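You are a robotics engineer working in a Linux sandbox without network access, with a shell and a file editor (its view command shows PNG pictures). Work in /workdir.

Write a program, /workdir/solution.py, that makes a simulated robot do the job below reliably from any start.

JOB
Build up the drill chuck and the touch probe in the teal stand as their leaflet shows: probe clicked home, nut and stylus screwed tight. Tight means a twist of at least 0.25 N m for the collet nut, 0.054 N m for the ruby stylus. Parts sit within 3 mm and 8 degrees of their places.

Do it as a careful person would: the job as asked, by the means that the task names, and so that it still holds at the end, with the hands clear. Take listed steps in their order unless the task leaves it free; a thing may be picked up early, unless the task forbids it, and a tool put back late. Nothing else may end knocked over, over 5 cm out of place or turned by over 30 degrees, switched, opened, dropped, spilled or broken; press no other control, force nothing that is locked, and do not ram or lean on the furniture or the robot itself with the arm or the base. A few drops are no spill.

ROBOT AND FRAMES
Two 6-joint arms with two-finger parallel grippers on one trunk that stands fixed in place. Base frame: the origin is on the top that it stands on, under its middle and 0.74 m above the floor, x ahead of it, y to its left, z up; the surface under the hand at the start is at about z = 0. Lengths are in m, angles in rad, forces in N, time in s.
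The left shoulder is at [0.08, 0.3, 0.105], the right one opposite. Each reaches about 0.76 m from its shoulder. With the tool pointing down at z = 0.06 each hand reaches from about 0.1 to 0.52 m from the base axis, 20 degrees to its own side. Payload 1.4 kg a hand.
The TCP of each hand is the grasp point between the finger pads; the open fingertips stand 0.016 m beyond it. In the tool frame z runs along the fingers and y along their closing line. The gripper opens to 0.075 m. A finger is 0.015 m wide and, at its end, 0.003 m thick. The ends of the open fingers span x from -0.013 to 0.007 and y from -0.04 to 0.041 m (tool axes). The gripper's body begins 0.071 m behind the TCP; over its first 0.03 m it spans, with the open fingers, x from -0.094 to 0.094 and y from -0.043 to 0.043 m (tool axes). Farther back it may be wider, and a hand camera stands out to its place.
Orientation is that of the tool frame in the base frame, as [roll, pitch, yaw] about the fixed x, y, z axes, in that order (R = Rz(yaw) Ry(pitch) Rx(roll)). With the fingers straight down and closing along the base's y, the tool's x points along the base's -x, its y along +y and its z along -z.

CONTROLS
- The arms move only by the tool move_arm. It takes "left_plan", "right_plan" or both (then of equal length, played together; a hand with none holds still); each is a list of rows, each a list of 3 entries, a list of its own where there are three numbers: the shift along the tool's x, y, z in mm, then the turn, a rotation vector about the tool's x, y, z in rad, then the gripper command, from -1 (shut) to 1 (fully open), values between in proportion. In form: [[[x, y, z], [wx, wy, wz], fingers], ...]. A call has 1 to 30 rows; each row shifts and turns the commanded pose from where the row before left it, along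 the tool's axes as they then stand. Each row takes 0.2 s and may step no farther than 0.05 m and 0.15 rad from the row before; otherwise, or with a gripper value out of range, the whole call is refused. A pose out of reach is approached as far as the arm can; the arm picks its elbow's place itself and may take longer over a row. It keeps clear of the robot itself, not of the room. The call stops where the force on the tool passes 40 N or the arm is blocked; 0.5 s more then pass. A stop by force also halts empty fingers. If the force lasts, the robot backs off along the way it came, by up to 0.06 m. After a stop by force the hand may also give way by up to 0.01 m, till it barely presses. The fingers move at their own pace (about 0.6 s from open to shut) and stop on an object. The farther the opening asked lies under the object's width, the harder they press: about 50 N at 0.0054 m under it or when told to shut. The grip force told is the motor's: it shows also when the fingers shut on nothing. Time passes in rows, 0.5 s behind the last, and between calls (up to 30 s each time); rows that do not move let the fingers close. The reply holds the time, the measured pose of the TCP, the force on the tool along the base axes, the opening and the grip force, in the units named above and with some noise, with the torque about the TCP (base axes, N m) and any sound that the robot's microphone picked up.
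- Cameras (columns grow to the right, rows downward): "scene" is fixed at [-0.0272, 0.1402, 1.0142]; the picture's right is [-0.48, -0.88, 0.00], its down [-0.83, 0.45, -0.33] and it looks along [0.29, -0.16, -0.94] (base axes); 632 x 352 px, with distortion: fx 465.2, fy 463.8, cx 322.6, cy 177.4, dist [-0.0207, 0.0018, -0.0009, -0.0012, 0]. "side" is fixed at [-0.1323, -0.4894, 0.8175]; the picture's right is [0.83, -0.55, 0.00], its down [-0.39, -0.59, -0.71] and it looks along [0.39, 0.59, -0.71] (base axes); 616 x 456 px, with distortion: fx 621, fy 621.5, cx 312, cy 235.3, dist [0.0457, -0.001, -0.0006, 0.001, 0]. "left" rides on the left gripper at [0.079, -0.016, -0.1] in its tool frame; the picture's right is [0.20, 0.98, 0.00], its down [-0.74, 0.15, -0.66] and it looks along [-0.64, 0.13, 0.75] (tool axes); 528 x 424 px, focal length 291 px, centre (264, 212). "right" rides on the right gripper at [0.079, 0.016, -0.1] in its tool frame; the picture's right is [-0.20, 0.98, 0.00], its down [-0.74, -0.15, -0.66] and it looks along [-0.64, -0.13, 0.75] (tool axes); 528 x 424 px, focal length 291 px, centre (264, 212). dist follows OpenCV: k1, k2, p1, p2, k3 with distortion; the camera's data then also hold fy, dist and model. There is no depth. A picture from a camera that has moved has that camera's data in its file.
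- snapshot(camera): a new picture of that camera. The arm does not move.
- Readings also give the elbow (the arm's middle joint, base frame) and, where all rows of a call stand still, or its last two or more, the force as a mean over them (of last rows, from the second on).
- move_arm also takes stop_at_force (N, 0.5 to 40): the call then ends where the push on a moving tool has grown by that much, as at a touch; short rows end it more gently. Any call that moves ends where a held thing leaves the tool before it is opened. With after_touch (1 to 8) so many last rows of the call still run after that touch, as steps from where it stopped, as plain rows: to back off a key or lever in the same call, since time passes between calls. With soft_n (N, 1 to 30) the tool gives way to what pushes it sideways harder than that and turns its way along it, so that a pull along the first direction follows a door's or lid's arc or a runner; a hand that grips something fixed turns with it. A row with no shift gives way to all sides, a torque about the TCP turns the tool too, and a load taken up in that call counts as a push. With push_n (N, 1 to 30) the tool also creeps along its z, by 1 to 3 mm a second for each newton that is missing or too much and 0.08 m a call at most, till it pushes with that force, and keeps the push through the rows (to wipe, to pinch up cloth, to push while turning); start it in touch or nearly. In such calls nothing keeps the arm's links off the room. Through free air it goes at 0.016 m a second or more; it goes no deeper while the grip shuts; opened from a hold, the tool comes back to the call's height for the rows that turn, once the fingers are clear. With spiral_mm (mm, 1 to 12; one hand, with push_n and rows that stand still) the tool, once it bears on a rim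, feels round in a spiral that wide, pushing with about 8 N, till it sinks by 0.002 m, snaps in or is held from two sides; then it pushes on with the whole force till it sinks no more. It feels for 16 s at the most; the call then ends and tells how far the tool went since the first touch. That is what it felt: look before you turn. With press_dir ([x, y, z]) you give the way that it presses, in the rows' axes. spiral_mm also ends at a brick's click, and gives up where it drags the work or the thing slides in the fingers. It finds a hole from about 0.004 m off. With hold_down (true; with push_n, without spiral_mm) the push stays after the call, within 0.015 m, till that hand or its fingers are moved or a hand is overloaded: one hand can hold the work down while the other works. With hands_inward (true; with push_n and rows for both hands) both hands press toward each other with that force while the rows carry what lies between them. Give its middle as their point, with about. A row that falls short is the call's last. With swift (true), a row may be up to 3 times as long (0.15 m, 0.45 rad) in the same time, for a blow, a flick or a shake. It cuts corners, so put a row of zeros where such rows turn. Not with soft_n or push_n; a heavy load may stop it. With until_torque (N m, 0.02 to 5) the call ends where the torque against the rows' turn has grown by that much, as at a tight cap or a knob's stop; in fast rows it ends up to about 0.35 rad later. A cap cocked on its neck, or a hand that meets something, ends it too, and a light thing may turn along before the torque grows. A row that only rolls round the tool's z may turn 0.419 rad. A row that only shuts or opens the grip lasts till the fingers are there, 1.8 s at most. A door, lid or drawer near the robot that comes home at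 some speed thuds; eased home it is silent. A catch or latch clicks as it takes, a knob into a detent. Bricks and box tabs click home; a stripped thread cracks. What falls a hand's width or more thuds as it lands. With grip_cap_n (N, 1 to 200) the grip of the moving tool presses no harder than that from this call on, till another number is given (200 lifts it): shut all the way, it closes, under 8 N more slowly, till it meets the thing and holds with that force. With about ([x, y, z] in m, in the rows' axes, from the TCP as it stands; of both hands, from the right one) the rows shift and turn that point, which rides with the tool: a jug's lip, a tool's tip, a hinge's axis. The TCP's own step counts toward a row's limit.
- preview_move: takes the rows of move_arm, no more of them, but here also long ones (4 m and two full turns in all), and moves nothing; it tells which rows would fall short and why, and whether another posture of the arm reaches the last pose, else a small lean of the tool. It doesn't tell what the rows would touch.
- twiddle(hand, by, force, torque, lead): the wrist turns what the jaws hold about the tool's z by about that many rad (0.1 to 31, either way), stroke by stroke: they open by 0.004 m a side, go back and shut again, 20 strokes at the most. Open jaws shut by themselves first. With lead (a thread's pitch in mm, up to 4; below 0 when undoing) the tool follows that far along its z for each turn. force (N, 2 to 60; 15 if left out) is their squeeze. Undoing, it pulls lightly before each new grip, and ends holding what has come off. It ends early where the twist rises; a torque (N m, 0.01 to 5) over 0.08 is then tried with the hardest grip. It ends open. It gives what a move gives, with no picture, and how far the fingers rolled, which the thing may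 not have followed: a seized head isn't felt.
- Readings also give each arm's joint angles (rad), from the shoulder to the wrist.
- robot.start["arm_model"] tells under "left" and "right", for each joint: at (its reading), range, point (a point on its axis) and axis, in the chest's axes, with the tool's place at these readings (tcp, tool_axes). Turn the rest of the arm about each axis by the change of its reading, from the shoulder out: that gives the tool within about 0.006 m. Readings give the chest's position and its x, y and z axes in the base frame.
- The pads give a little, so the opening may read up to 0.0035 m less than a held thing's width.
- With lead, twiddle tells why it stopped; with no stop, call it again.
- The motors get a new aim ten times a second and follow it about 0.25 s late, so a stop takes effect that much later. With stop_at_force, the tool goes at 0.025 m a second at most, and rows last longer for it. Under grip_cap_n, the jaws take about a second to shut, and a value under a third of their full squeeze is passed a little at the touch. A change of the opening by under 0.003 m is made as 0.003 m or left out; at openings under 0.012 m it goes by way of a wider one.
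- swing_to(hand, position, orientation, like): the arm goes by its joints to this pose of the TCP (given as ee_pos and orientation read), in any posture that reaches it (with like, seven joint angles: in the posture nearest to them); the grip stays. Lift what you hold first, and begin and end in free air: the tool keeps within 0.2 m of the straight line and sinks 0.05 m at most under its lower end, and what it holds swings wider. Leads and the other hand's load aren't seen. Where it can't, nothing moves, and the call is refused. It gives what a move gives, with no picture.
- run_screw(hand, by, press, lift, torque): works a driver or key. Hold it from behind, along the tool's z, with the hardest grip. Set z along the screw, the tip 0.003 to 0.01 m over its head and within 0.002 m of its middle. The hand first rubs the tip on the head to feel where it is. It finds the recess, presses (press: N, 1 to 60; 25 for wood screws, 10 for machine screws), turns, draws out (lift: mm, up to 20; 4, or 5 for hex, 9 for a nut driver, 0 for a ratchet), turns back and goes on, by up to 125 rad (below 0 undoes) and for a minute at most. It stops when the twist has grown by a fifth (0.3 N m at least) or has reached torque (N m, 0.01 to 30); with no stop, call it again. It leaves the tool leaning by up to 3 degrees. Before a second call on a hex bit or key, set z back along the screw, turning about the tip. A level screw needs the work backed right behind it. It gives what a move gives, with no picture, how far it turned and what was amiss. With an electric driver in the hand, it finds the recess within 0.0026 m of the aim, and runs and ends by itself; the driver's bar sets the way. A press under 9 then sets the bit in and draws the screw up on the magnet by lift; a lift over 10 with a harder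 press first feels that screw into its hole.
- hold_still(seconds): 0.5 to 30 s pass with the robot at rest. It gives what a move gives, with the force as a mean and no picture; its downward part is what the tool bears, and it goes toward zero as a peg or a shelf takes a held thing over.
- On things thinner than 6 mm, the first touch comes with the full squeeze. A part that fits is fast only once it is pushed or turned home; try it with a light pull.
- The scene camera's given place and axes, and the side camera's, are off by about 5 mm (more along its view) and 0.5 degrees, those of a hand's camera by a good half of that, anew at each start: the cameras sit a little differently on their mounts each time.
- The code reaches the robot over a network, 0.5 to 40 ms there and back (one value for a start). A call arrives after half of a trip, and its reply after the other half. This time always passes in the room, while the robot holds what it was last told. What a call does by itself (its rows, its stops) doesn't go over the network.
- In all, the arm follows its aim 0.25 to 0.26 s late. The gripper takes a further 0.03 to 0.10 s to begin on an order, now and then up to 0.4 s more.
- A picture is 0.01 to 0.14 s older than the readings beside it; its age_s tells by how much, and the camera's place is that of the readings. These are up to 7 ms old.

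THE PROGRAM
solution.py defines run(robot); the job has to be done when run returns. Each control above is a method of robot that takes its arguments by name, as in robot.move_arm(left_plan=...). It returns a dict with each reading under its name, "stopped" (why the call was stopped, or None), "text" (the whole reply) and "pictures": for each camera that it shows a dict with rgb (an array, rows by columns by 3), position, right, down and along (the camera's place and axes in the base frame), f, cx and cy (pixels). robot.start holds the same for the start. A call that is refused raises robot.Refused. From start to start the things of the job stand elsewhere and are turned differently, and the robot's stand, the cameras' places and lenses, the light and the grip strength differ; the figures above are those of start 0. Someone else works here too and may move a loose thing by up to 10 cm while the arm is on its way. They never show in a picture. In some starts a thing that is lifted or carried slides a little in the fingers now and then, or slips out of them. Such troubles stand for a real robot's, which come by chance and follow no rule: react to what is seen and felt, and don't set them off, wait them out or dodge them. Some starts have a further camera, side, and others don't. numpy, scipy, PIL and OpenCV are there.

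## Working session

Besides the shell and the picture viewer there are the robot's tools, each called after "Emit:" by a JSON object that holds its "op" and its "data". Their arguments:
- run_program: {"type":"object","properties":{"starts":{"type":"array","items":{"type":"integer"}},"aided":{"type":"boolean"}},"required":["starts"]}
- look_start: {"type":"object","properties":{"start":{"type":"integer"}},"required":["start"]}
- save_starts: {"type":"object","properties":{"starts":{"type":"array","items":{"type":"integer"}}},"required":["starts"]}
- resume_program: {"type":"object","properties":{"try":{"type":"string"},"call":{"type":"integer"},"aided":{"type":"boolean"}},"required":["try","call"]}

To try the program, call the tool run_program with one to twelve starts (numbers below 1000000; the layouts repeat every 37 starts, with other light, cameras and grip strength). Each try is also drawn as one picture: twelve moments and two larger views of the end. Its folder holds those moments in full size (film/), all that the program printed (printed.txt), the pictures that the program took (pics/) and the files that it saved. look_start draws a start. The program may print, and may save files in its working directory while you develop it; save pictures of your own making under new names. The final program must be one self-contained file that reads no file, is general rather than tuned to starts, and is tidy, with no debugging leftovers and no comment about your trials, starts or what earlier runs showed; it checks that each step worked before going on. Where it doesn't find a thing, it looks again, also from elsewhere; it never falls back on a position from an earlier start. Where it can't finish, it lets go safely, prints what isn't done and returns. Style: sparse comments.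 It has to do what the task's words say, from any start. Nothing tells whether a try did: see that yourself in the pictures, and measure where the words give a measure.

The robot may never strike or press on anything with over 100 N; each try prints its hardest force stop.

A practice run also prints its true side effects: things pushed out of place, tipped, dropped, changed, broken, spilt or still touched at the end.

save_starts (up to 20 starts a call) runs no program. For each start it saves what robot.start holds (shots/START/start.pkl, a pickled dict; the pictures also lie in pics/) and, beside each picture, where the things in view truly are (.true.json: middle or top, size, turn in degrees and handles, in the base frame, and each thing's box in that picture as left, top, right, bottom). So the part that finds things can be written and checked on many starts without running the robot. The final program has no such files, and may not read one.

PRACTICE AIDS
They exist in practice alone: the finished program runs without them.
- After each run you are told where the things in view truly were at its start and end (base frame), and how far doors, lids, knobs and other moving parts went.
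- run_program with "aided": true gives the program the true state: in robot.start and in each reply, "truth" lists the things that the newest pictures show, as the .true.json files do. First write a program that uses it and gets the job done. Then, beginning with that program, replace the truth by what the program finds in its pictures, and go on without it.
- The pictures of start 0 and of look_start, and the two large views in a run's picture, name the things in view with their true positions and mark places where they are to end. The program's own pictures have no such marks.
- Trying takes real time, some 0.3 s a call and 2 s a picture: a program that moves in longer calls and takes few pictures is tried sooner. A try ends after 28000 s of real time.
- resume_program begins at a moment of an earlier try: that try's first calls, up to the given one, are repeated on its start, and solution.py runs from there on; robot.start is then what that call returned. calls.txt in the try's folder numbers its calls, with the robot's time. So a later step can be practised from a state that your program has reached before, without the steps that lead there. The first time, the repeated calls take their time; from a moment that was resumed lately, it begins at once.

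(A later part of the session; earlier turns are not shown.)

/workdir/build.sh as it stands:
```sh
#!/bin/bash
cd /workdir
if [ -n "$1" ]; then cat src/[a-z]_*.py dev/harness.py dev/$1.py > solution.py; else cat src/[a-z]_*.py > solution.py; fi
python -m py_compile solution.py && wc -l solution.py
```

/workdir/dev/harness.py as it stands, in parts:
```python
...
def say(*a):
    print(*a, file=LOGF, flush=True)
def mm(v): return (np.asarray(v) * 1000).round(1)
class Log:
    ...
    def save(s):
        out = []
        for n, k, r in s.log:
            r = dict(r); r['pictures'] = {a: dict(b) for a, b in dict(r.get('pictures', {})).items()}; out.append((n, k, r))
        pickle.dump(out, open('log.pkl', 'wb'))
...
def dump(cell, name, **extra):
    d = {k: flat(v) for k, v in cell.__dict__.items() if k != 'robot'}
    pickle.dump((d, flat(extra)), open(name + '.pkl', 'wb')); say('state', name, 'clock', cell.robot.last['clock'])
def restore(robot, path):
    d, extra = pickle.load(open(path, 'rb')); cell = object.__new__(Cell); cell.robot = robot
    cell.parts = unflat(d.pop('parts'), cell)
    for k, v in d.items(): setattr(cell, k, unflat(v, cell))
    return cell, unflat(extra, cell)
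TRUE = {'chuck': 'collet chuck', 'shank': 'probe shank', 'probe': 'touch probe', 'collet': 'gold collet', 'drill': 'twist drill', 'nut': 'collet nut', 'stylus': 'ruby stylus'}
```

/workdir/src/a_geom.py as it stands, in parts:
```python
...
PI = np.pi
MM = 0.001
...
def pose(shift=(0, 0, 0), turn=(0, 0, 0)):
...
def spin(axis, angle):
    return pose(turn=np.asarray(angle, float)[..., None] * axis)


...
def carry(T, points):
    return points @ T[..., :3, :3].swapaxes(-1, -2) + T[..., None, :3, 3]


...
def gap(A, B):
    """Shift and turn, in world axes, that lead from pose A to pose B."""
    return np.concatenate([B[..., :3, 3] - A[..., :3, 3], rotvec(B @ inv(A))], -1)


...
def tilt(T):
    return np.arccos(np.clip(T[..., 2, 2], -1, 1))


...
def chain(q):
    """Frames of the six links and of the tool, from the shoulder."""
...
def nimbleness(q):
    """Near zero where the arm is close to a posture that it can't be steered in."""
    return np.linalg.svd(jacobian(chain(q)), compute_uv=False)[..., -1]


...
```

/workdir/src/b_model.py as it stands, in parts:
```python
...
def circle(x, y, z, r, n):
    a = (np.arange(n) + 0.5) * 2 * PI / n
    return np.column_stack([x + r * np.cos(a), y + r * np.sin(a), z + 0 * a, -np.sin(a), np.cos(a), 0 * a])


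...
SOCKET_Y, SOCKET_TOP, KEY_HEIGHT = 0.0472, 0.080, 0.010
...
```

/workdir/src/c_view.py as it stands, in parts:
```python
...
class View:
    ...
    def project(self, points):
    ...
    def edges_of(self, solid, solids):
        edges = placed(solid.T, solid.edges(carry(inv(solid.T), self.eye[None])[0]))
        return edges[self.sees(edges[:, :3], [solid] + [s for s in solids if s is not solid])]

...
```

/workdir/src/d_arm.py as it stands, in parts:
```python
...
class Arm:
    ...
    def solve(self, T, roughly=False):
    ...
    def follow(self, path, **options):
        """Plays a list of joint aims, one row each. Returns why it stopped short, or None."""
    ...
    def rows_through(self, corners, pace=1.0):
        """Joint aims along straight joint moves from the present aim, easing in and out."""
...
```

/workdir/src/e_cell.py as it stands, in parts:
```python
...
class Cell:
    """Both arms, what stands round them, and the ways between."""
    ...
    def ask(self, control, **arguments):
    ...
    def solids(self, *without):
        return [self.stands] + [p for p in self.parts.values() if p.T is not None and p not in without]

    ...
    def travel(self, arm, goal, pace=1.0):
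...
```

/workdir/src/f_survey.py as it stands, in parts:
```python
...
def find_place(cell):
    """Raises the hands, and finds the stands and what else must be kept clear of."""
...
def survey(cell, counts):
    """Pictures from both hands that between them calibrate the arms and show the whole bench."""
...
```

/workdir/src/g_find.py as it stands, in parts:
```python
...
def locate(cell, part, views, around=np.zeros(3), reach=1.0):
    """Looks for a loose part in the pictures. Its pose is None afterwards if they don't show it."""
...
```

```bash
cd /workdir && cat dev/dead.py | head -20
cat >> dev/harness.py <<'E'
def check(cell, truth, o=None):
    d = truth.get('twist drill')
    o = cell.__dict__.setdefault('_o', None) if o is None else o
    if o is None: o = cell._o = np.array([.257, d['centre'][1] + .2105, 0])
    for n, p in cell.parts.items():
        t = truth.get(TRUE[n])
        if t: say('   ', n, 'true', mm(t['centre'] - o), t['tilt'], t['yaw'], 'mine-true', None if p.T is None else (mm(carry(p.T, np.array([p.middle * Z]))[0] - t['centre'] + o), round(np.degrees(tilt(p.T)))))
def keep(view, name, cell=None, parts=()):
    im = cv2.resize((255 * (view.rgb[..., ::-1] / 255) ** .8).astype(np.uint8), None, fx=2, fy=2, interpolation=cv2.INTER_CUBIC)
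    for p in parts:
        for x, y in view.project(view.edges_of(p, cell.solids())[:, :3]): cv2.circle(im, (int((2 * x + .5) * 16), int((2 * y + .5) * 16)), 12, (0, 0, 255), -1, cv2.LINE_AA, 4)
    cv2.imwrite(name + '.jpg', im)
E
cat > dev/x1.py <<'E'
def run(robot):
    r=Log(robot)
    try:
        cell=Cell(r);t=time.time()
        wide=find_place(cell)
        views=survey(cell,(7,7))
        for p in cell.parts.values(): say(p.name,np.round(locate(cell,p,views+wide)[2:],2))
        check(cell,r.truth);cell.floor=0
        dump(cell,'base',views=views,wide=wide)
        print(len(views),[n for n,p in cell.parts.items() if p.T is None],len(r.log)-1)
    finally:
        r.save()
E
./build.sh x1
```

```text
from lib import *
from scipy.optimize import least_squares
def rd(r,s): T=np.eye(4);T[:3,3]=r[s+'_ee_pos'];T[:3,:3]=Rotation.from_euler('xyz',r[s+'_orientation']).as_matrix();return T
for run in('006_start0','006_start7','006_start9'):
  L=pickle.load(open(f'../runs/{run}/log.pkl','rb'))
  for s,k in(('left',1),('right',-1)):
    B=inv(pose([.06,.3*k,.105]));C0=rd(L[0][2],s);C=np.eye(4);rows=[];prev={}
    for n,a,r in L[1:]:
        if n=='move_arm' and s+'_plan' in a:
            for t,w,g in a[s+'_plan']: Cp=C;C=C@pose(np.array(t)/1000,w)
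        if n=='hold_still' and s+'_plan' in prev: rows.append((C,Cp,rd(r,s)))
        prev=a
    C,Cp,Rd=np.array(rows).transpose(1,0,2,3);qr=joints_for(B@Rd);d=joints_for(B@C0@C)-joints_for(B@C0@Cp);tau=weight_torque(chain(qr),LINK_MASS)
    def f(x): return ((qr-joints_for(B@C0@pose(x[:3],x[3:6])@C)-x[6:12]*np.sign(d)-x[12:18]*tau)*(np.abs(d)>.01)).ravel()*1000
    o=least_squares(f,np.zeros(18),loss='soft_l1');print(run[-6:],s[0],(o.x*1000).round(1).reshape(3,6).tolist(),o.fun.reshape(-1,6).std(0).round(1))
    if run=='006_start9' and s=='left': print(np.c_[d*1000,1000*(qr-joints_for(B@C0@pose(o.x[:3],o.x[3:6])@C))][:14].round(1))
print([r['text'] for n,a,r in L if n=='move_arm'][5])
1149 solution.py
```

Emit:
{"op": "run_program", "data": {"starts": [7,19], "aided": true}}

```text
start 7: the program ran to its end; ended at 99 s after 53 calls; force stops 0; side effects: none; picture: runs/012_start7/film.png
truly, at the start (base frame, m): collet chuck middle [0.123, 0.165, 0.022], turned -162.0 degrees; gold collet middle [0.175, -0.013, 0.016], turned -99.0 degrees; twist drill middle [0.199, -0.19, 0.052], turned -90.0 degrees; probe shank middle [0.352, -0.011, 0.02], turned 27.0 degrees; collet nut middle [0.251, -0.143, 0.032], turned -82.0 degrees; touch probe middle [0.346, 0.11, 0.02], turned -102.0 degrees; ruby stylus middle [0.261, -0.19, 0.047], turned -90.0 degrees; brass wedge middle [0.303, -0.269, 0.016], turned -87.0 degrees; aluminium billet middle [0.301, -0.35, 0.018], turned -2.0 degrees; sliding jaw middle [0.21, -0.288, 0.011], turned -92.0 degrees; fixed jaw middle [0.21, -0.352, 0.011], turned -92.0 degrees; leaflet middle [0.514, -0.53, 0.133], turned -90.0 degrees; leaflet middle [0.525, 0.006, 0.133], turned -92.0 degrees; aluminium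 billet middle [0.301, -0.71, 0.018], turned 2.0 degrees
truly, at the end (base frame, m): collet chuck middle [0.123, 0.165, 0.022], turned -162.0 degrees; gold collet middle [0.175, -0.013, 0.016], turned -99.0 degrees; twist drill middle [0.199, -0.19, 0.052], turned -90.0 degrees; probe shank middle [0.352, -0.011, 0.02], turned 27.0 degrees; collet nut middle [0.251, -0.143, 0.032], turned -82.0 degrees; touch probe middle [0.346, 0.11, 0.02], turned -102.0 degrees; ruby stylus middle [0.261, -0.19, 0.047], turned -90.0 degrees; fixed jaw middle [0.21, -0.352, 0.011], turned -92.0 degrees; aluminium billet middle [0.301, -0.35, 0.018], turned -2.0 degrees; sliding jaw middle [0.21, -0.288, 0.011], turned -92.0 degrees; brass wedge middle [0.303, -0.269, 0.016], turned -87.0 degrees; leaflet middle [0.514, -0.53, 0.133], turned -90.0 degrees; fixed jaw middle [0.21, -0.708, 0.011], turned 92.0 degrees; aluminium billet middle [0.301, -0.71, 0.018], turned 2.0 degrees; sliding jaw middle [0.21, -0.772, 0.011], turned 92.0 degrees
14 [] 53

start 19: the program ran to its end; ended at 108 s after 54 calls; force stops 0; side effects: none; picture: runs/012_start19/film.png
truly, at the start (base frame, m): collet chuck middle [0.151, 0.061, 0.022], turned -13.0 degrees; gold collet middle [0.36, 0.01, 0.016], turned -163.0 degrees; twist drill middle [0.199, -0.19, 0.052], turned -90.0 degrees; probe shank middle [0.332, 0.112, 0.02], turned -37.0 degrees; collet nut middle [0.251, -0.142, 0.032], turned -99.0 degrees; touch probe middle [0.104, -0.048, 0.02], turned -56.0 degrees; ruby stylus middle [0.261, -0.19, 0.047], turned -90.0 degrees; brass wedge middle [0.303, -0.269, 0.016], turned -87.0 degrees; aluminium billet middle [0.301, -0.35, 0.018], turned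 -2.0 degrees; sliding jaw middle [0.21, -0.288, 0.011], turned -92.0 degrees; fixed jaw middle [0.21, -0.352, 0.011], turned -92.0 degrees; leaflet middle [0.514, -0.53, 0.133], turned -90.0 degrees; leaflet middle [0.518, 0.027, 0.133], turned -90.0 degrees; aluminium billet middle [0.301, -0.71, 0.018], turned 2.0 degrees
truly, at the end (base frame, m): collet chuck middle [0.151, 0.061, 0.022], turned -13.0 degrees; gold collet middle [0.36, 0.01, 0.016], turned -163.0 degrees; twist drill middle [0.199, -0.19, 0.052], turned -90.0 degrees; probe shank middle [0.332, 0.112, 0.02], turned -37.0 degrees; collet nut middle [0.251, -0.142, 0.032], turned -99.0 degrees; touch probe middle [0.104, -0.048, 0.02], turned -56.0 degrees; ruby stylus middle [0.261, -0.19, 0.047], turned -90.0 degrees; fixed jaw middle [0.21, -0.352, 0.011], turned -92.0 degrees; aluminium billet middle [0.301, -0.35, 0.018], turned -2.0 degrees; sliding jaw middle [0.21, -0.288, 0.011], turned -92.0 degrees; brass wedge middle [0.303, -0.269, 0.016], turned -87.0 degrees; leaflet middle [0.514, -0.53, 0.133], turned -90.0 degrees; fixed jaw middle [0.21, -0.708, 0.011], turned 92.0 degrees; aluminium billet middle [0.301, -0.71, 0.018], turned 2.0 degrees; sliding jaw middle [0.21, -0.772, 0.011], turned 92.0 degrees
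14 [] 54
```

```bash
cd /workdir && cat >> dev/harness.py <<'E'
def resume(robot, path):
    r = Log(robot); cell, ex = restore(r, '/workdir/runs/' + path + '.pkl'); r.last = robot.start
    return r, cell, ex
E
cat > dev/x3.py <<'E'
def run(robot):
    r,cell,ex=resume(robot,'012_start7/base')
    try:
        arm=cell.arms[1];out=[]
        yaw=np.arctan2(.32-.047,.2)
        T=pose([0,-SOCKET_Y,.16])@spin(Z,yaw)@spin(Y,PI-.5);q=arm.solve(T);say(q,nimbleness(q))
        cell.travel(arm,q);say('first',mm(arm.q-q));cell.ask('hold_still',seconds=.5);say('held',mm(arm.q-q))
        for d in [3]*12+[-3]*20+[3]*14:
            arm.follow([arm.aim+d*MM]);say(mm(arm.aim-q)[0],mm(arm.q-q),arm.force.round(1),arm.torque)
        for amp in (.012,.025):
          for k in range(4):
            arm.follow(arm.rows_through([q+.05*cell.random.normal(size=6)]))
            way=list(arm.rows_through([q]))+[q+amp*a for a in (1,-.85,.7,-.55,.4,-.25,0)]
            arm.follow(np.array(way));say('dither',amp,mm(arm.q-q),arm.force.round(1))
        say(r.last['text'])
    finally:
        r.save()
E
./build.sh x3
```

```text
1157 solution.py
```

Emit:
{"op": "resume_program", "data": {"try": "012_start7", "call": 53, "aided": true}}

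```text
start 7: the program crashed; ended at 151 s after 58 calls; force stops 0; side effects: none; picture: runs/013_start7/film.png
truly, at the start (base frame, m): collet chuck middle [0.123, 0.165, 0.022], turned -162.0 degrees; gold collet middle [0.175, -0.013, 0.016], turned -99.0 degrees; twist drill middle [0.199, -0.19, 0.052], turned -90.0 degrees; probe shank middle [0.352, -0.011, 0.02], turned 27.0 degrees; collet nut middle [0.251, -0.143, 0.032], turned -82.0 degrees; touch probe middle [0.346, 0.11, 0.02], turned -102.0 degrees; ruby stylus middle [0.261, -0.19, 0.047], turned -90.0 degrees; brass wedge middle [0.303, -0.269, 0.016], turned -87.0 degrees; aluminium billet middle [0.301, -0.35, 0.018], turned -2.0 degrees; sliding jaw middle [0.21, -0.288, 0.011], turned -92.0 degrees; fixed jaw middle [0.21, -0.352, 0.011], turned -92.0 degrees; leaflet middle [0.514, -0.53, 0.133], turned -90.0 degrees; leaflet middle [0.525, 0.006, 0.133], turned -92.0 degrees; aluminium billet middle [0.301, -0.71, 0.018], turned 2.0 degrees
truly, at the end (base frame, m): collet chuck middle [0.123, 0.165, 0.022], turned -162.0 degrees; gold collet middle [0.175, -0.013, 0.016], turned -99.0 degrees; twist drill middle [0.199, -0.19, 0.052], turned -90.0 degrees; probe shank middle [0.352, -0.011, 0.02], turned 27.0 degrees; collet nut middle [0.251, -0.143, 0.032], turned -82.0 degrees; touch probe middle [0.346, 0.11, 0.02], turned -102.0 degrees; ruby stylus middle [0.261, -0.19, 0.047], turned -90.0 degrees; brass wedge middle [0.303, -0.269, 0.016], turned -87.0 degrees; sliding jaw middle [0.21, -0.288, 0.011], turned -92.0 degrees; leaflet middle [0.525, 0.006, 0.133], turned -92.0 degrees; fixed jaw middle [0.21, -0.352, 0.011], turned -92.0 degrees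; aluminium billet middle [0.301, -0.35, 0.018], turned -2.0 degrees
Traceback (most recent call last):
  File "solution.py", line 1154, in run
    arm.follow(np.array(way));say('dither',amp,mm(arm.q-q),arm.force.round(1))
    ~~~~~~~~~~^^^^^^^^^^^^^^^
  File "solution.py", line 644, in follow
    reply = self.cell.ask("move_arm", **{self.name + "_plan": rows}, **options)
  File "solution.py", line 698, in ask
    reply = getattr(self.robot, control)(**arguments)
  File "solution.py", line 1092, in f
    r = getattr(s.r, n)(**k); s.log.append((n, k, r)); s.note(r); s.last = r if 'clock' in r else s.__dict__.get('last')
Refused: row 4 steps farther than a row can; nothing moved
```

```bash
cd /workdir && cat $(ls -d runs/* | tail -1)/dev.txt | cut -c1-900
```

```text
[ 0.9318 -0.0548  0.1955 -0.6615  0.0376 -0.0175] 0.14040789487407512
first [-1.5 -8.9 -2.9  8.7 -2.3 -3.9]
held [-0.  -9.7 -0.2  5.9 -0.1 -1.7]
3.0 [ 4.  -6.4 10.6  0.8 -0.5 -2.7] [2.7 3.7 3.6] [-0.12  0.06 -0.05]
6.0 [ 8.3 -2.3 14.4  0.  -2.  -0.4] [1.4 1.8 1.6] [-0.03  0.05 -0.03]
9.0 [ 9.9 -0.9 18.   0.3  5.2  6.9] [-1.  -0.8 -0.1] [ 0.01  0.02 -0.03]
12.0 [11.1  4.  23.5  4.  11.6 11. ] [-2.2 -3.3 -2.5] [0.09 0.05 0.  ]
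15.0 [15.1  2.5 28.3  2.7 12.1 12. ] [0.9 0.6 1.1] [0.02 0.01 0.01]
18.0 [22.   7.8 26.2 11.5 12.1 12. ] [-0.9 -0.4 -0.3] [ 0.03 -0.04  0.02]
21.0 [22.5 15.6 27.5 14.6 18.8 15.1] [ 0.6 -0.9 -2.2] [ 0.07 -0.07  0.05]
24.0 [25.2 15.6 30.3 15.9 20.7 19. ] [-1.9 -2.9 -2.7] [ 0.07 -0.08 -0.08]
27.0 [31.1 19.3 31.6 20.1 19.2 20. ] [-1.3 -1.5 -0.7] [ 0.04 -0.01 -0.03]
30.0 [32.5 23.7 32.8 24.7 24.7 23.3] [-1.9 -3.4 -2.2] [ 0.12 -0.01 -0.01]
33.0 [35.  27.3 33.6 29.3 26.4 22.8] [0.6 1.3 1. ] [ 0.01  0.02 -0.01]
36.0 [33.5 30.9 37.3 32.4 33.  28.8] [-3.1 -2.1 -2.9] [ 0.03 -0.08 -0.08]
33.0 [33.9 31.1 36.9 33.7 34.7 30.3] [0.9 1.2 0.4] [-0.01 -0.02 -0.01]
30.0 [31.3 29.6 38.5 31.5 33.7 28. ] [ 0.4  0.6 -0.5] [-0.03  0.01  0.03]
27.0 [29.6 26.4 37.7 29.3 26.8 25.9] [-1.  -0.3 -1.9] [ 0.    0.03 -0.01]
24.0 [27.  29.2 24.6 31.5 28.3 24.6] [-0.6 -0.9 -2. ] [ 0.05 -0.01  0.03]
21.0 [25.4 23.9 26.4 21.8 20.8 23.3] [ 0.5  1.3 -0.6] [-0.03  0.03  0.02]
18.0 [19.8 21.5 25.6 19.2 23.5 24.7] [-0.2  0.1 -1.6] [0.03 0.04 0.01]
15.0 [18.2 18.  22.2 18.5 20.9 15.4] [-0.5  0.9 -0.6] [0.   0.01 0.01]
12.0 [14.3 15.1 18.6 16.1 17.3 16.2] [ 0.1  0.  -1.4] [ 0.03 -0.02  0.05]
9.0 [12.4  9.1 17.4 12.1  9.9 11.7] [1.3 1.4 0.2] [0.   0.03 0.03]
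6.0 [ 8.9  7.  16.7  7.6  9.3  6.8] [3.1 4.6 3.8] [-0.09  0.07  0.06]
3.0 [ 5.4  3.9 14.8  7.3  5.7  0.2] [1.3 4.2 1.8] [-0.12  0.04 -0.11]
0.0 [ 5.9 -0.   6.5  3.5 -4.2 -4.4] [-0.6 -0.9 -2.4] [ 0.02  0.01 -0.03]
-3.0 [-0.5 -2.5  6.9  0.5 -2.7 -4.8] [ 0.  -0.1 -0.8] [-0.04  0.01 -0.03]
-6.0 [-3.1 -2.1 -6.8  1.8 -4.2 -5.1] [2.1 2.9 2.1] [-0.02  0.04  0.05]
-9.0 [-7.  -4.5 -5.6 -2.2 -4.3 -8.5] [-0.3 -0.1 -0.7] [-0.01 -0.01 -0.01]
-12.0 [ -7.8  -9.   -9.6  -4.6  -8.7 -10.2] [1.8 3.8 2.8] [-0.14  0.01  0.02]
-15.0 [ -9.  -16.7  -5.3 -15.  -16.1 -11.5] [-0.7 -1.5 -1.4] [ 0.06 -0.01  0.05]
-18.0 [-16.3 -16.9  -6.8 -16.6 -14.2 -14.6] [ 0.7  0.7 -0.1] [0.01 0.04 0.02]
-21.0 [-14.5 -20.8 -10.9 -19.4 -24.1 -18.5] [3.1 1.5 2.5] [-0.07  0.09  0.09]
-24.0 [-20.6 -19.8 -13.6 -20.9 -20.4 -23.3] [-0.1  1.2 -1.2] [-0.03 -0.02  0.02]
-21.0 [-16.2 -20.3 -14.8 -19.2 -23.2 -24.5] [0.1 0.2 0. ] [-0.05  0.    0.04]
-18.0 [-15.3 -22.2  -9.1 -20.9 -20.8 -19.4] [2.4 2.9 2.4] [-0.05  0.02  0.  ]
-15.0 [-13.5 -20.9  -6.9 -16.3 -21.3 -17.7] [-1.9 -2.4 -1. ] [0.   0.01 0.  ]
-12.0 [-12.  -18.2  -5.8 -15.4 -14.4 -18.3] [-0.4 -0.1 -1. ] [ 0.01 -0.05  0.  ]
-9.0 [ -7.8 -16.3  -3.8 -13.2 -15.8 -17.7] [2.3 3.1 2.8] [-0.04  0.03  0.04]
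-6.0 [ -4.2 -14.6   3.8 -14.2 -12.1  -9. ] [0.9 0.2 0.6] [ 0.01  0.02 -0.01]
-3.0 [ -1.1 -12.8   9.4 -12.6  -8.4  -6.6] [-1.7 -3.3 -2.7] [0.12 0.   0.02]
0.0 [  6.2 -12.   11.4  -9.4  -7.9  -6.1] [ 0.3 -0.3  0.6] [ 0.01 -0.01  0.  ]
3.0 [ 0.2 -7.3 11.4 -6.1  5.3  0.7] [0.4 0.6 1.8] [ 0.    0.   -0.04]
6.0 [ 6.3 -5.8 17.  -4.   1.9  1.4] [1.  1.1 1.1] [0.   0.01 0.02]
9.0 [10.1 -1.9 16.5  1.6  5.1  3.2] [0.2 1.5 1.7] [ 0.01 -0.02 -0.02]
12.0 [16.5  4.8 17.7  7.7  3.1  4.6] [-2.3 -3.6 -3.4] [0.01 0.   0.01]
15.0 [17.   8.7 21.7 14.2 12.1 12. ] [-2.6 -4.2 -4.8] [ 0.09 -0.03 -0.06]
18.0 [20.2 11.5 21.9 16.2 10.1 11.8] [-0.8 -1.9 -1. ] [ 0.01 -0.02  0.01]
dither 0.012 [ 4.2 -3.4 14.9 -8.7 -0.6 -6.4] [-3.1 -3.1 -2.9]
dither 0.012 [ 0.4 -6.  10.7 -3.8 -1.2 -3.8] [-1.9 -2.5 -2.5]
dither 0.012 [-1.2 -7.   8.3 -3.3  1.5 -2.5] [-0.4  0.2 -0.7]
dither 0.012 [ 4.8 -6.1  8.4 -4.2 -5.  -1.6] [2.9 1.4 1.7]
```

```bash
cd /workdir && cat > dev/x3.py <<'E'
def run(robot):
    r,cell,ex=resume(robot,'012_start7/base')
    try:
        arm=cell.arms[1];out=[]
        yaw=np.arctan2(.32-.047,.2)
        T=pose([0,-SOCKET_Y,.16])@spin(Z,yaw)@spin(Y,PI-.5);q=arm.solve(T);say(q,nimbleness(q))
        def s(n): say(n,mm(arm.q-q),mm(gap(chain(q)[-1],chain(arm.q)[-1])[:3]),arm.force.round(1))
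        cell.travel(arm,q);s('first')
        for t in (.5,.5,.5,.5,2,5): cell.ask('hold_still',seconds=t);s('held')
        for n in (1,1,1,1,5,5): arm.follow([arm.aim]*n);s('zero')
        for d in [1]*8+[-1]*8:
            arm.follow([arm.aim+d*MM]);s(mm(arm.aim-q)[0]);cell.ask('hold_still',seconds=.5);s('   h')
        say(r.last['text'])
    finally:
        r.save()
E
./build.sh x3
```

```text
1155 solution.py
```

Emit:
{"op": "resume_program", "data": {"try": "012_start7", "call": 53}}

```text
start 7: the program ran to its end; ended at 149 s after 45 calls; force stops 0; side effects: none; picture: runs/014_start7/film.png
truly, at the start (base frame, m): collet chuck middle [0.123, 0.165, 0.022], turned -162.0 degrees; gold collet middle [0.175, -0.013, 0.016], turned -99.0 degrees; twist drill middle [0.199, -0.19, 0.052], turned -90.0 degrees; probe shank middle [0.352, -0.011, 0.02], turned 27.0 degrees; collet nut middle [0.251, -0.143, 0.032], turned -82.0 degrees; touch probe middle [0.346, 0.11, 0.02], turned -102.0 degrees; ruby stylus middle [0.261, -0.19, 0.047], turned -90.0 degrees; brass wedge middle [0.303, -0.269, 0.016], turned -87.0 degrees; aluminium billet middle [0.301, -0.35, 0.018], turned -2.0 degrees; sliding jaw middle [0.21, -0.288, 0.011], turned -92.0 degrees; fixed jaw middle [0.21, -0.352, 0.011], turned -92.0 degrees; leaflet middle [0.514, -0.53, 0.133], turned -90.0 degrees; leaflet middle [0.525, 0.006, 0.133], turned -92.0 degrees; aluminium billet middle [0.301, -0.71, 0.018], turned 2.0 degrees
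truly, at the end (base frame, m): collet chuck middle [0.123, 0.165, 0.022], turned -162.0 degrees; gold collet middle [0.175, -0.013, 0.016], turned -99.0 degrees; twist drill middle [0.199, -0.19, 0.052], turned -90.0 degrees; probe shank middle [0.352, -0.011, 0.02], turned 27.0 degrees; collet nut middle [0.251, -0.143, 0.032], turned -82.0 degrees; touch probe middle [0.346, 0.11, 0.02], turned -102.0 degrees; ruby stylus middle [0.261, -0.19, 0.047], turned -90.0 degrees; leaflet middle [0.525, 0.006, 0.133], turned -92.0 degrees; brass wedge middle [0.303, -0.269, 0.016], turned -87.0 degrees; sliding jaw middle [0.21, -0.288, 0.011], turned -92.0 degrees; aluminium billet middle [0.301, -0.35, 0.018], turned -2.0 degrees; fixed jaw middle [0.21, -0.352, 0.011], turned -92.0 degrees
```

```bash
cd /workdir && cat $(ls -d runs/* | tail -1)/dev.txt | cut -c1-900
```

```text
[ 0.9318 -0.0548  0.1955 -0.6615  0.0376 -0.0175] 0.14040789487407512
first [-1.5 -5.9 -1.6  9.5 -1.2 -3.9] [-0.9 -2.1  1.6] [1.8 2.2 1.5]
held [ 0.1 -7.  -0.   8.  -3.1 -3.6] [-1.1 -2.   1.5] [ 0.1 -0.8  0.3]
held [ 0.3 -6.7 -0.3  7.9 -3.2 -3.8] [-1.1 -1.9  1.5] [ 0.4 -0.2  0. ]
held [ 0.3 -6.7 -0.3  7.9 -3.2 -3.8] [-1.1 -1.9  1.5] [ 0.5 -0.3  0. ]
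held [ 0.3 -6.7 -0.3  7.9 -3.2 -3.8] [-1.1 -1.9  1.5] [ 0.1 -0.3  0. ]
held [ 0.3 -6.7 -0.3  7.9 -3.2 -3.8] [-1.1 -1.9  1.5] [-0.1  0.8  0.4]
held [ 0.7 -6.6  0.1  7.5 -3.4 -4.2] [-1.2 -1.8  1.4] [ 0.3 -0.5 -0.5]
zero [ 0.7 -6.6  0.1  7.5 -3.4 -4.2] [-1.2 -1.8  1.4] [-0.1  0.1  0.9]
zero [ 0.7 -6.6  0.1  7.5 -3.4 -4.2] [-1.2 -1.8  1.4] [-0.7  0.5 -0.2]
zero [ 0.7 -6.6  0.1  7.5 -3.4 -4.2] [-1.2 -1.8  1.4] [ 0.6 -0.7  0.1]
zero [ 0.7 -6.6  0.1  7.5 -3.4 -4.2] [-1.2 -1.8  1.4] [-0.4 -0.1 -0.8]
zero [ 1.2 -6.5  0.   7.5 -3.6 -4.6] [-1.3 -1.7  1.4] [-0.4 -0.4  0. ]
zero [ 1.2 -6.5  0.   7.5 -3.6 -4.6] [-1.3 -1.7  1.4] [ 0.6 -0.5 -0.3]
1.0 [ 2.9 -4.  -2.3  8.3 -3.4 -4.3] [-1.5 -1.   1.3] [0.6 0.1 0.6]
   h [ 2.7 -4.3 -2.1  8.3 -3.3 -4.1] [-1.5 -1.1  1.3] [0.6 0.3 1.6]
2.0 [ 2.7 -4.3 -2.1  8.3 -3.3 -4.1] [-1.5 -1.1  1.3] [ 1.1 -0.4  1. ]
   h [ 2.7 -4.3 -2.1  8.3 -3.3 -4.1] [-1.5 -1.1  1.3] [-0.1 -0.3  0.3]
3.0 [ 7.2 -3.   1.5  4.6 -5.1 -1.9] [-2.3 -0.3  0. ] [ 1.5 -0.2  1.9]
   h [ 6.1 -1.4 -0.6  7.1 -2.  -0.2] [-2.4 -0.3  0. ] [ 0.  -0.3 -0.1]
4.0 [ 5.7 -2.2  1.7  5.6 -1.8  0.2] [-2.4 -0.5 -0.4] [ 0.  -0.6  0.8]
   h [ 6.  -2.4  1.9  5.6 -2.  -0.1] [-2.5 -0.5 -0.4] [0.7 0.2 0. ]
5.0 [ 2.2 -0.7  1.7  8.3  8.   5. ] [-2.9 -0.8 -1. ] [0.1 0.3 0.2]
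   h [ 2.2 -0.8  2.1  7.9  8.   5. ] [-2.9 -0.8 -1.1] [ 0.1 -0.8  0.1]
6.0 [ 8.1 -0.9  7.2  5.9  2.1  1.5] [-4.2 -0.6 -2.6] [ 0.5 -0.8 -0.1]
   h [ 6.7 -0.6  7.   5.8  4.8  2.7] [-4.1 -0.6 -2.6] [ 0.  -0.4  0.2]
7.0 [ 3.8 -1.7 12.9  6.   7.3  3.5] [-4.4 -2.  -4.2] [-0.5  0.1 -0.4]
   h [ 6.6 -1.9 13.4  5.7  4.9  2.7] [-4.9 -1.7 -4.3] [0.2 0.5 0.7]
8.0 [ 8.2  0.8 13.2  8.5  6.5  9.2] [-5.6 -1.8 -5.3] [0.1 0.1 0. ]
   h [ 8.   0.6 13.4  8.4  5.6  7.7] [-5.5 -1.9 -5.3] [-0.2 -1.4 -0.2]
7.0 [ 4.9  4.  10.5 10.1  9.1 10.4] [-4.8 -1.9 -5.5] [ 0.4 -1.  -0.7]
   h [ 6.3  4.2 10.2 10.1  6.5  9.2] [-4.8 -1.8 -5.5] [-0.9 -0.4 -1.4]
6.0 [ 6.4  4.3  8.8 10.3  6.4  9.1] [-4.7 -1.6 -5.1] [-0.8 -1.1 -1. ]
   h [ 6.1  4.5  8.6 10.3  6.6  9.3] [-4.6 -1.6 -5.1] [-0.9 -1.1 -0.8]
5.0 [ 6.2  2.6 11.5  3.3  5.5  7.5] [-4.  -0.9 -4.9] [ 0.  -0.4  0.7]
   h [ 6.2  2.6 11.   3.7  5.5  7.5] [-4.  -0.9 -4.8] [-0.2 -0.5 -1.1]
4.0 [4.7 3.5 8.7 5.  5.8 4.5] [-3.6 -0.9 -4.4] [-0.8 -1.5 -0.8]
   h [5.1 3.6 7.4 6.2 5.6 4. ] [-3.7 -0.8 -4.1] [-0.5 -1.3 -0.8]
3.0 [7.4 1.7 9.  3.3 5.5 0.4] [-4.3 -0.1 -3.8] [-1.1 -1.3 -2. ]
   h [ 5.   1.4 10.1  2.5  5.7  0.7] [-3.7 -0.6 -4. ] [0.4 0.7 1.1]
2.0 [1.8 1.3 9.8 2.9 8.7 2.6] [-3.2 -1.  -3.9] [-1.6 -0.4 -1.4]
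   h [3.  1.4 9.3 3.4 6.2 1.6] [-3.2 -1.  -3.8] [ 0.1 -0.4 -1. ]
1.0 [ 3.7 -0.2  5.4  2.8  4.8  1.1] [-2.7 -0.3 -2. ] [-0.6 -0.2 -1.6]
   h [3.9 0.1 5.2 2.8 4.7 0.9] [-2.7 -0.2 -2. ] [-0.5 -0.8 -1. ]
0.0 [ 3.2 -2.1  5.3  1.9 -0.1 -0.3] [-1.9 -0.7 -1.3] [ 0.9  1.4 -0.2]
   h [ 3.2 -2.1  5.3  1.9 -0.1 -0.3] [-1.9 -0.7 -1.3] [0.1 1.2 0.8]
clock: 149.0
left_ee_pos: [0.2123, 0.4296, 0.2943]
left_orientation: [3.129, 0.803, -2.456]
left_contact_force: [0.1, 0.2, 0.6]
left_mean force: [0.3, -0.04, 0.26]
left_wrist_torque: [0.03, 0.01, 0.0]
left_opening: 0.075
left_grasp_force: 0.0
left_joint angles: [-0.703, -0.599, 0.0, 1.672, 1.265, 1.571, -0.012]
left_elbow: [-0.038, 0.217, 0.323]
right_ee_pos: [0.254, -0.0253, 0.1622]
right_orientation: [3.094, 0.515, -2.227]
right_contact_force: [0.1, 1.2, 0.8]
right_mean force: [0.6, 0.9, 0.41]
right_wrist_torque: [0.0, 0.05, 0.04]
right_opening: 0.075
right_grasp_force: 0.2
right_joint angles: [0.935, -0.056, 0.0, 1.77, 0.911, 1.534, 0.017]
right_elbow: [0.0629, -0.2961, 0.3689]
chest position: [-0.0, -0.0, 0.1051]
chest axes: [[1.0, 0.0, 0.0], [0.0, 1.0, 0.0], [0.0, 0.0, 1.0]]
```

```bash
cd /workdir; ls; ls src dev runs | head -80; wc -l src/*.py; cat build.sh; cat src/a_geom.py
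```

```text
__pycache__
build.sh
dev
pics
runs
shots
solution.py
src
start0
tmp
dev:
D.pkl
D2.pkl
D3.pkl
G.pkl
G2.pkl
armfit.py
armfit2.py
closeups.py
crop.py
dead.py
det.py
e1.py
e2.py
e3.py
exp_head.py
geo_fix.py
geo_fix2.py
geo_parts.py
harness.py
kin.py
kin0.py
kinlib.py
layouts.pkl
leaf.py
lib.py
mkD.py
mont.py
ortho0.py
recal.py
resid.py
resid2.py
resid3.py
resid4.py
resid5.py
resid6.py
resid7.py
resid8.py
scenefit.py
shape.py
shape2.py
t1.py
t2.py
t3.py
t4.py
t5.py
vis0.py
x1.py
x2.py
x3.py

runs:
003_start14
004_start0
005_start0
005_start4
005_start7
005_start9
006_start0
006_start7
006_start9
007_start9
008_start0
008_start14
009_start0
009_start14
010_start1
010_start10
010_start16
010_start22
010_start27
010_start29
010_start3
010_start31
010_start4
010_start9
011_start31
011_start4
012_start19
012_start7
  171 src/a_geom.py
  190 src/b_model.py
  171 src/c_view.py
  140 src/d_arm.py
  174 src/e_cell.py
  103 src/f_survey.py
  126 src/g_find.py
 1075 total
#!/bin/bash
cd /workdir
if [ -n "$1" ]; then cat src/[a-z]_*.py dev/harness.py dev/$1.py > solution.py; else cat src/[a-z]_*.py > solution.py; fi
python -m py_compile solution.py && wc -l solution.py
"""Builds up the drill chuck and the touch probe in the teal stand.

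Everything is reckoned in the frame of the teal stand (origin under its middle, DRILL socket at +y).
The hand cameras measure the stands' edges, which calibrates the arms and places each picture.
"""
import cv2
import numpy as np
from numpy.linalg import inv, norm
from scipy.spatial.transform import Rotation

PI = np.pi
MM = 0.001
X, Y, Z = np.eye(3)


class Trouble(Exception):
    pass


# ---------------------------------------------------------------- geometry

def unit(v):
    return v / np.maximum(norm(v, axis=-1, keepdims=True), 1e-12)


def pose(shift=(0, 0, 0), turn=(0, 0, 0)):
    shift, turn = np.broadcast_arrays(np.asarray(shift, float), np.asarray(turn, float))
    T = np.zeros(shift.shape[:-1] + (4, 4))
    T[..., :3, :3] = Rotation.from_rotvec(turn.reshape(-1, 3).copy()).as_matrix().reshape(shift.shape + (3,))
    T[..., :3, 3] = shift
    T[..., 3, 3] = 1
    return T


def spin(axis, angle):
    return pose(turn=np.asarray(angle, float)[..., None] * axis)


def frame(origin, z, x=(1, 0.013, 0.007)):
    z = unit(np.asarray(z, float))
    y = unit(np.cross(z, x))
    T = np.zeros(np.broadcast_shapes(np.shape(origin), y.shape)[:-1] + (4, 4))
    T[..., :3, 0], T[..., :3, 1], T[..., :3, 2], T[..., :3, 3] = np.cross(y, z), y, z, origin
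    T[..., 3, 3] = 1
    return T


def carry(T, points):
    return points @ T[..., :3, :3].swapaxes(-1, -2) + T[..., None, :3, 3]


def rotvec(T):
    return Rotation.from_matrix(T[..., :3, :3].reshape(-1, 3, 3)).as_rotvec().reshape(T.shape[:-2] + (3,))


def gap(A, B):
    """Shift and turn, in world axes, that lead from pose A to pose B."""
    return np.concatenate([B[..., :3, 3] - A[..., :3, 3], rotvec(B @ inv(A))], -1)


def nudge(T, step):
    out = pose(turn=step[..., 3:]) @ T
    out[..., :3, 3] = T[..., :3, 3] + step[..., :3]
    return out


def glide(A, B, n):
    return nudge(A, np.linspace(0, 1, n + 1)[1:, None] * gap(A, B))


def tilt(T):
    return np.arccos(np.clip(T[..., 2, 2], -1, 1))


def grid(*axes):
    return np.stack(np.meshgrid(*axes, indexing="ij"), -1).reshape(-1, len(axes))


# ---------------------------------------------------------------- the arm's build

JOINT_AT = np.array([[0, 0, 0], [20, 0, 0], [0, 0, 264], [245, 0, 60], [0, 0, -74], [0, 0, 0]]) * MM
JOINT_AXIS = np.array([Z, Y, Y, Y, X, Z])
LOW = np.array([-2.5, -1.5, -1.25, -3.07, -1.5, -2.03])
HIGH = np.array([2.5, 2.02, 1.45, -0.07, 1.5, 2.03])
FLANGE = pose([-0.044, 0, -0.1663], PI * Y)
LINK_MASS = [(1, 1.47, (0, 0, 0.13)), (2, 0.98, (0.12, 0, 0.054)), (3, 0.47, (0, 0, -0.058)), (5, 0.7, (0, 0, -0.07))]
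FULL_OPEN = 0.075


def chain(q):
    """Frames of the six links and of the tool, from the shoulder."""
    steps = pose(JOINT_AT, q[..., None] * JOINT_AXIS)
    frames = [steps[..., 0, :, :]]
    for j in range(1, 6):
        frames.append(frames[-1] @ steps[..., j, :, :])
    return frames + [frames[-1] @ FLANGE]


def joints_for(T):
    """Joint angles for tool poses given from the shoulder; NaN where out of reach."""
    H = T @ inv(FLANGE)
    x, y, z = np.moveaxis(H[..., :3, 3], -1, 0)
    heading = np.arctan2(y, x)
    M = spin(Z, -heading) @ H
    pitch = np.arctan2(M[..., 0, 2], M[..., 2, 2])
    u, v = np.hypot(x, y) - 0.02 + 0.074 * np.sin(pitch), z + 0.074 * np.cos(pitch)
    upper, fore = 0.264, np.hypot(0.245, 0.06)
    with np.errstate(invalid="ignore"):
        bend = np.arccos((u * u + v * v - upper ** 2 - fore ** 2) / (2 * upper * fore))
    shoulder = np.arctan2(u, v) - np.arctan2(fore * np.sin(bend), upper + fore * np.cos(bend))
    elbow = bend + np.arctan2(0.06, 0.245) - PI / 2
    return np.stack([heading, shoulder, elbow, pitch - shoulder - elbow, -np.arcsin(np.clip(M[..., 1, 2], -1, 1)),
                     np.arctan2(M[..., 1, 0], M[..., 1, 1])], -1)


def jacobian(frames):
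    axes = np.stack([F[..., :3, :3] @ axis for F, axis in zip(frames, JOINT_AXIS)], -2)
    levers = np.stack([frames[-1][..., :3, 3] - F[..., :3, 3] for F in frames[:6]], -2)
    return np.concatenate([np.cross(axes, levers), axes], -1).swapaxes(-1, -2)


def nimbleness(q):
    """Near zero where the arm is close to a posture that it can't be steered in."""
    return np.linalg.svd(jacobian(chain(q)), compute_uv=False)[..., -1]


def slack(q):
    return np.nan_to_num(np.minimum(q - LOW, HIGH - q).min(-1), nan=-1)


def weight_torque(frames, weights):
    torque = np.zeros(frames[0].shape[:-2] + (6,))
    for link, mass, centre in weights:
        at = carry(frames[link], np.array([centre]))[..., 0, :]
        for j in range(1, min(link, 5) + 1):
            lever = np.cross(at - frames[j][..., :3, 3], -9.81 * mass * Z)
            torque[..., j] += (lever * (frames[j][..., :3, :3] @ JOINT_AXIS[j])).sum(-1)
    return torque


def beads(a, b, n):
    return np.linspace(a, b, n) * MM


def finger_balls():
    """Balls (x, y, z, radius) that fill a finger whose pad lies in the plane y = 0."""
    rows = []
    for z, back, front, thick, n in [(14, -4, 5, 4, 4), (10, -9, 5, 5, 4), (5, -14, 5, 7, 4), (-1, -19, 4, 9, 4),
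                                     (-8, -24, 4, 11, 4), (-17, -30, 3, 14, 4), (-28, -38, 1, 18, 4),
                                     (-41, -52, -1, 23, 4), (-57, -80, -4, 31, 6)]:
        rows.append(beads([back, thick / 2, z, thick / 2], [front, thick / 2, z, thick / 2], n))
    return np.vstack(rows)


FINGER = finger_balls()
PALM = np.vstack([beads([x, -34, z, 15], [x, 34, z, 15], 5) for x, z in ((-82, -74), (-58, -74), (-34, -77), (-12, -80))]
                 + [beads([-44, 0, -100, 30], [-44, 0, -166, 32], 4), beads([-80, 0, -95, 20], [-80, 0, -105, 20], 1)])
LINK_BALLS = {0: beads([0, 0, -70, 55], [10, 0, 0, 58], 2), 1: beads([0, 0, 50, 42], [0, 0, 264, 52], 6),
              2: beads([20, 0, 55, 48], [245, 0, 60, 42], 7),
              3: np.vstack([beads([60, 0, -74, 42], [45, 0, -25, 38], 2)])}


def hand_balls(opening, side):
    finger = FINGER + [0, opening / 2, 0, 0]
    camera = np.vstack([beads([-10, 0, -120, 9], [66, -15 * side, -114, 9], 7), beads([84, -17 * side, -108, 21], 0, 1)])
    return np.vstack([finger, finger * [1, -1, 1, 1], PALM, camera])


def moved_balls(T, balls):
    centres = carry(T, balls[:, :3])
    return np.concatenate([centres, np.broadcast_to(balls[:, 3:], centres.shape[:-1] + (1,))], -1)
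```

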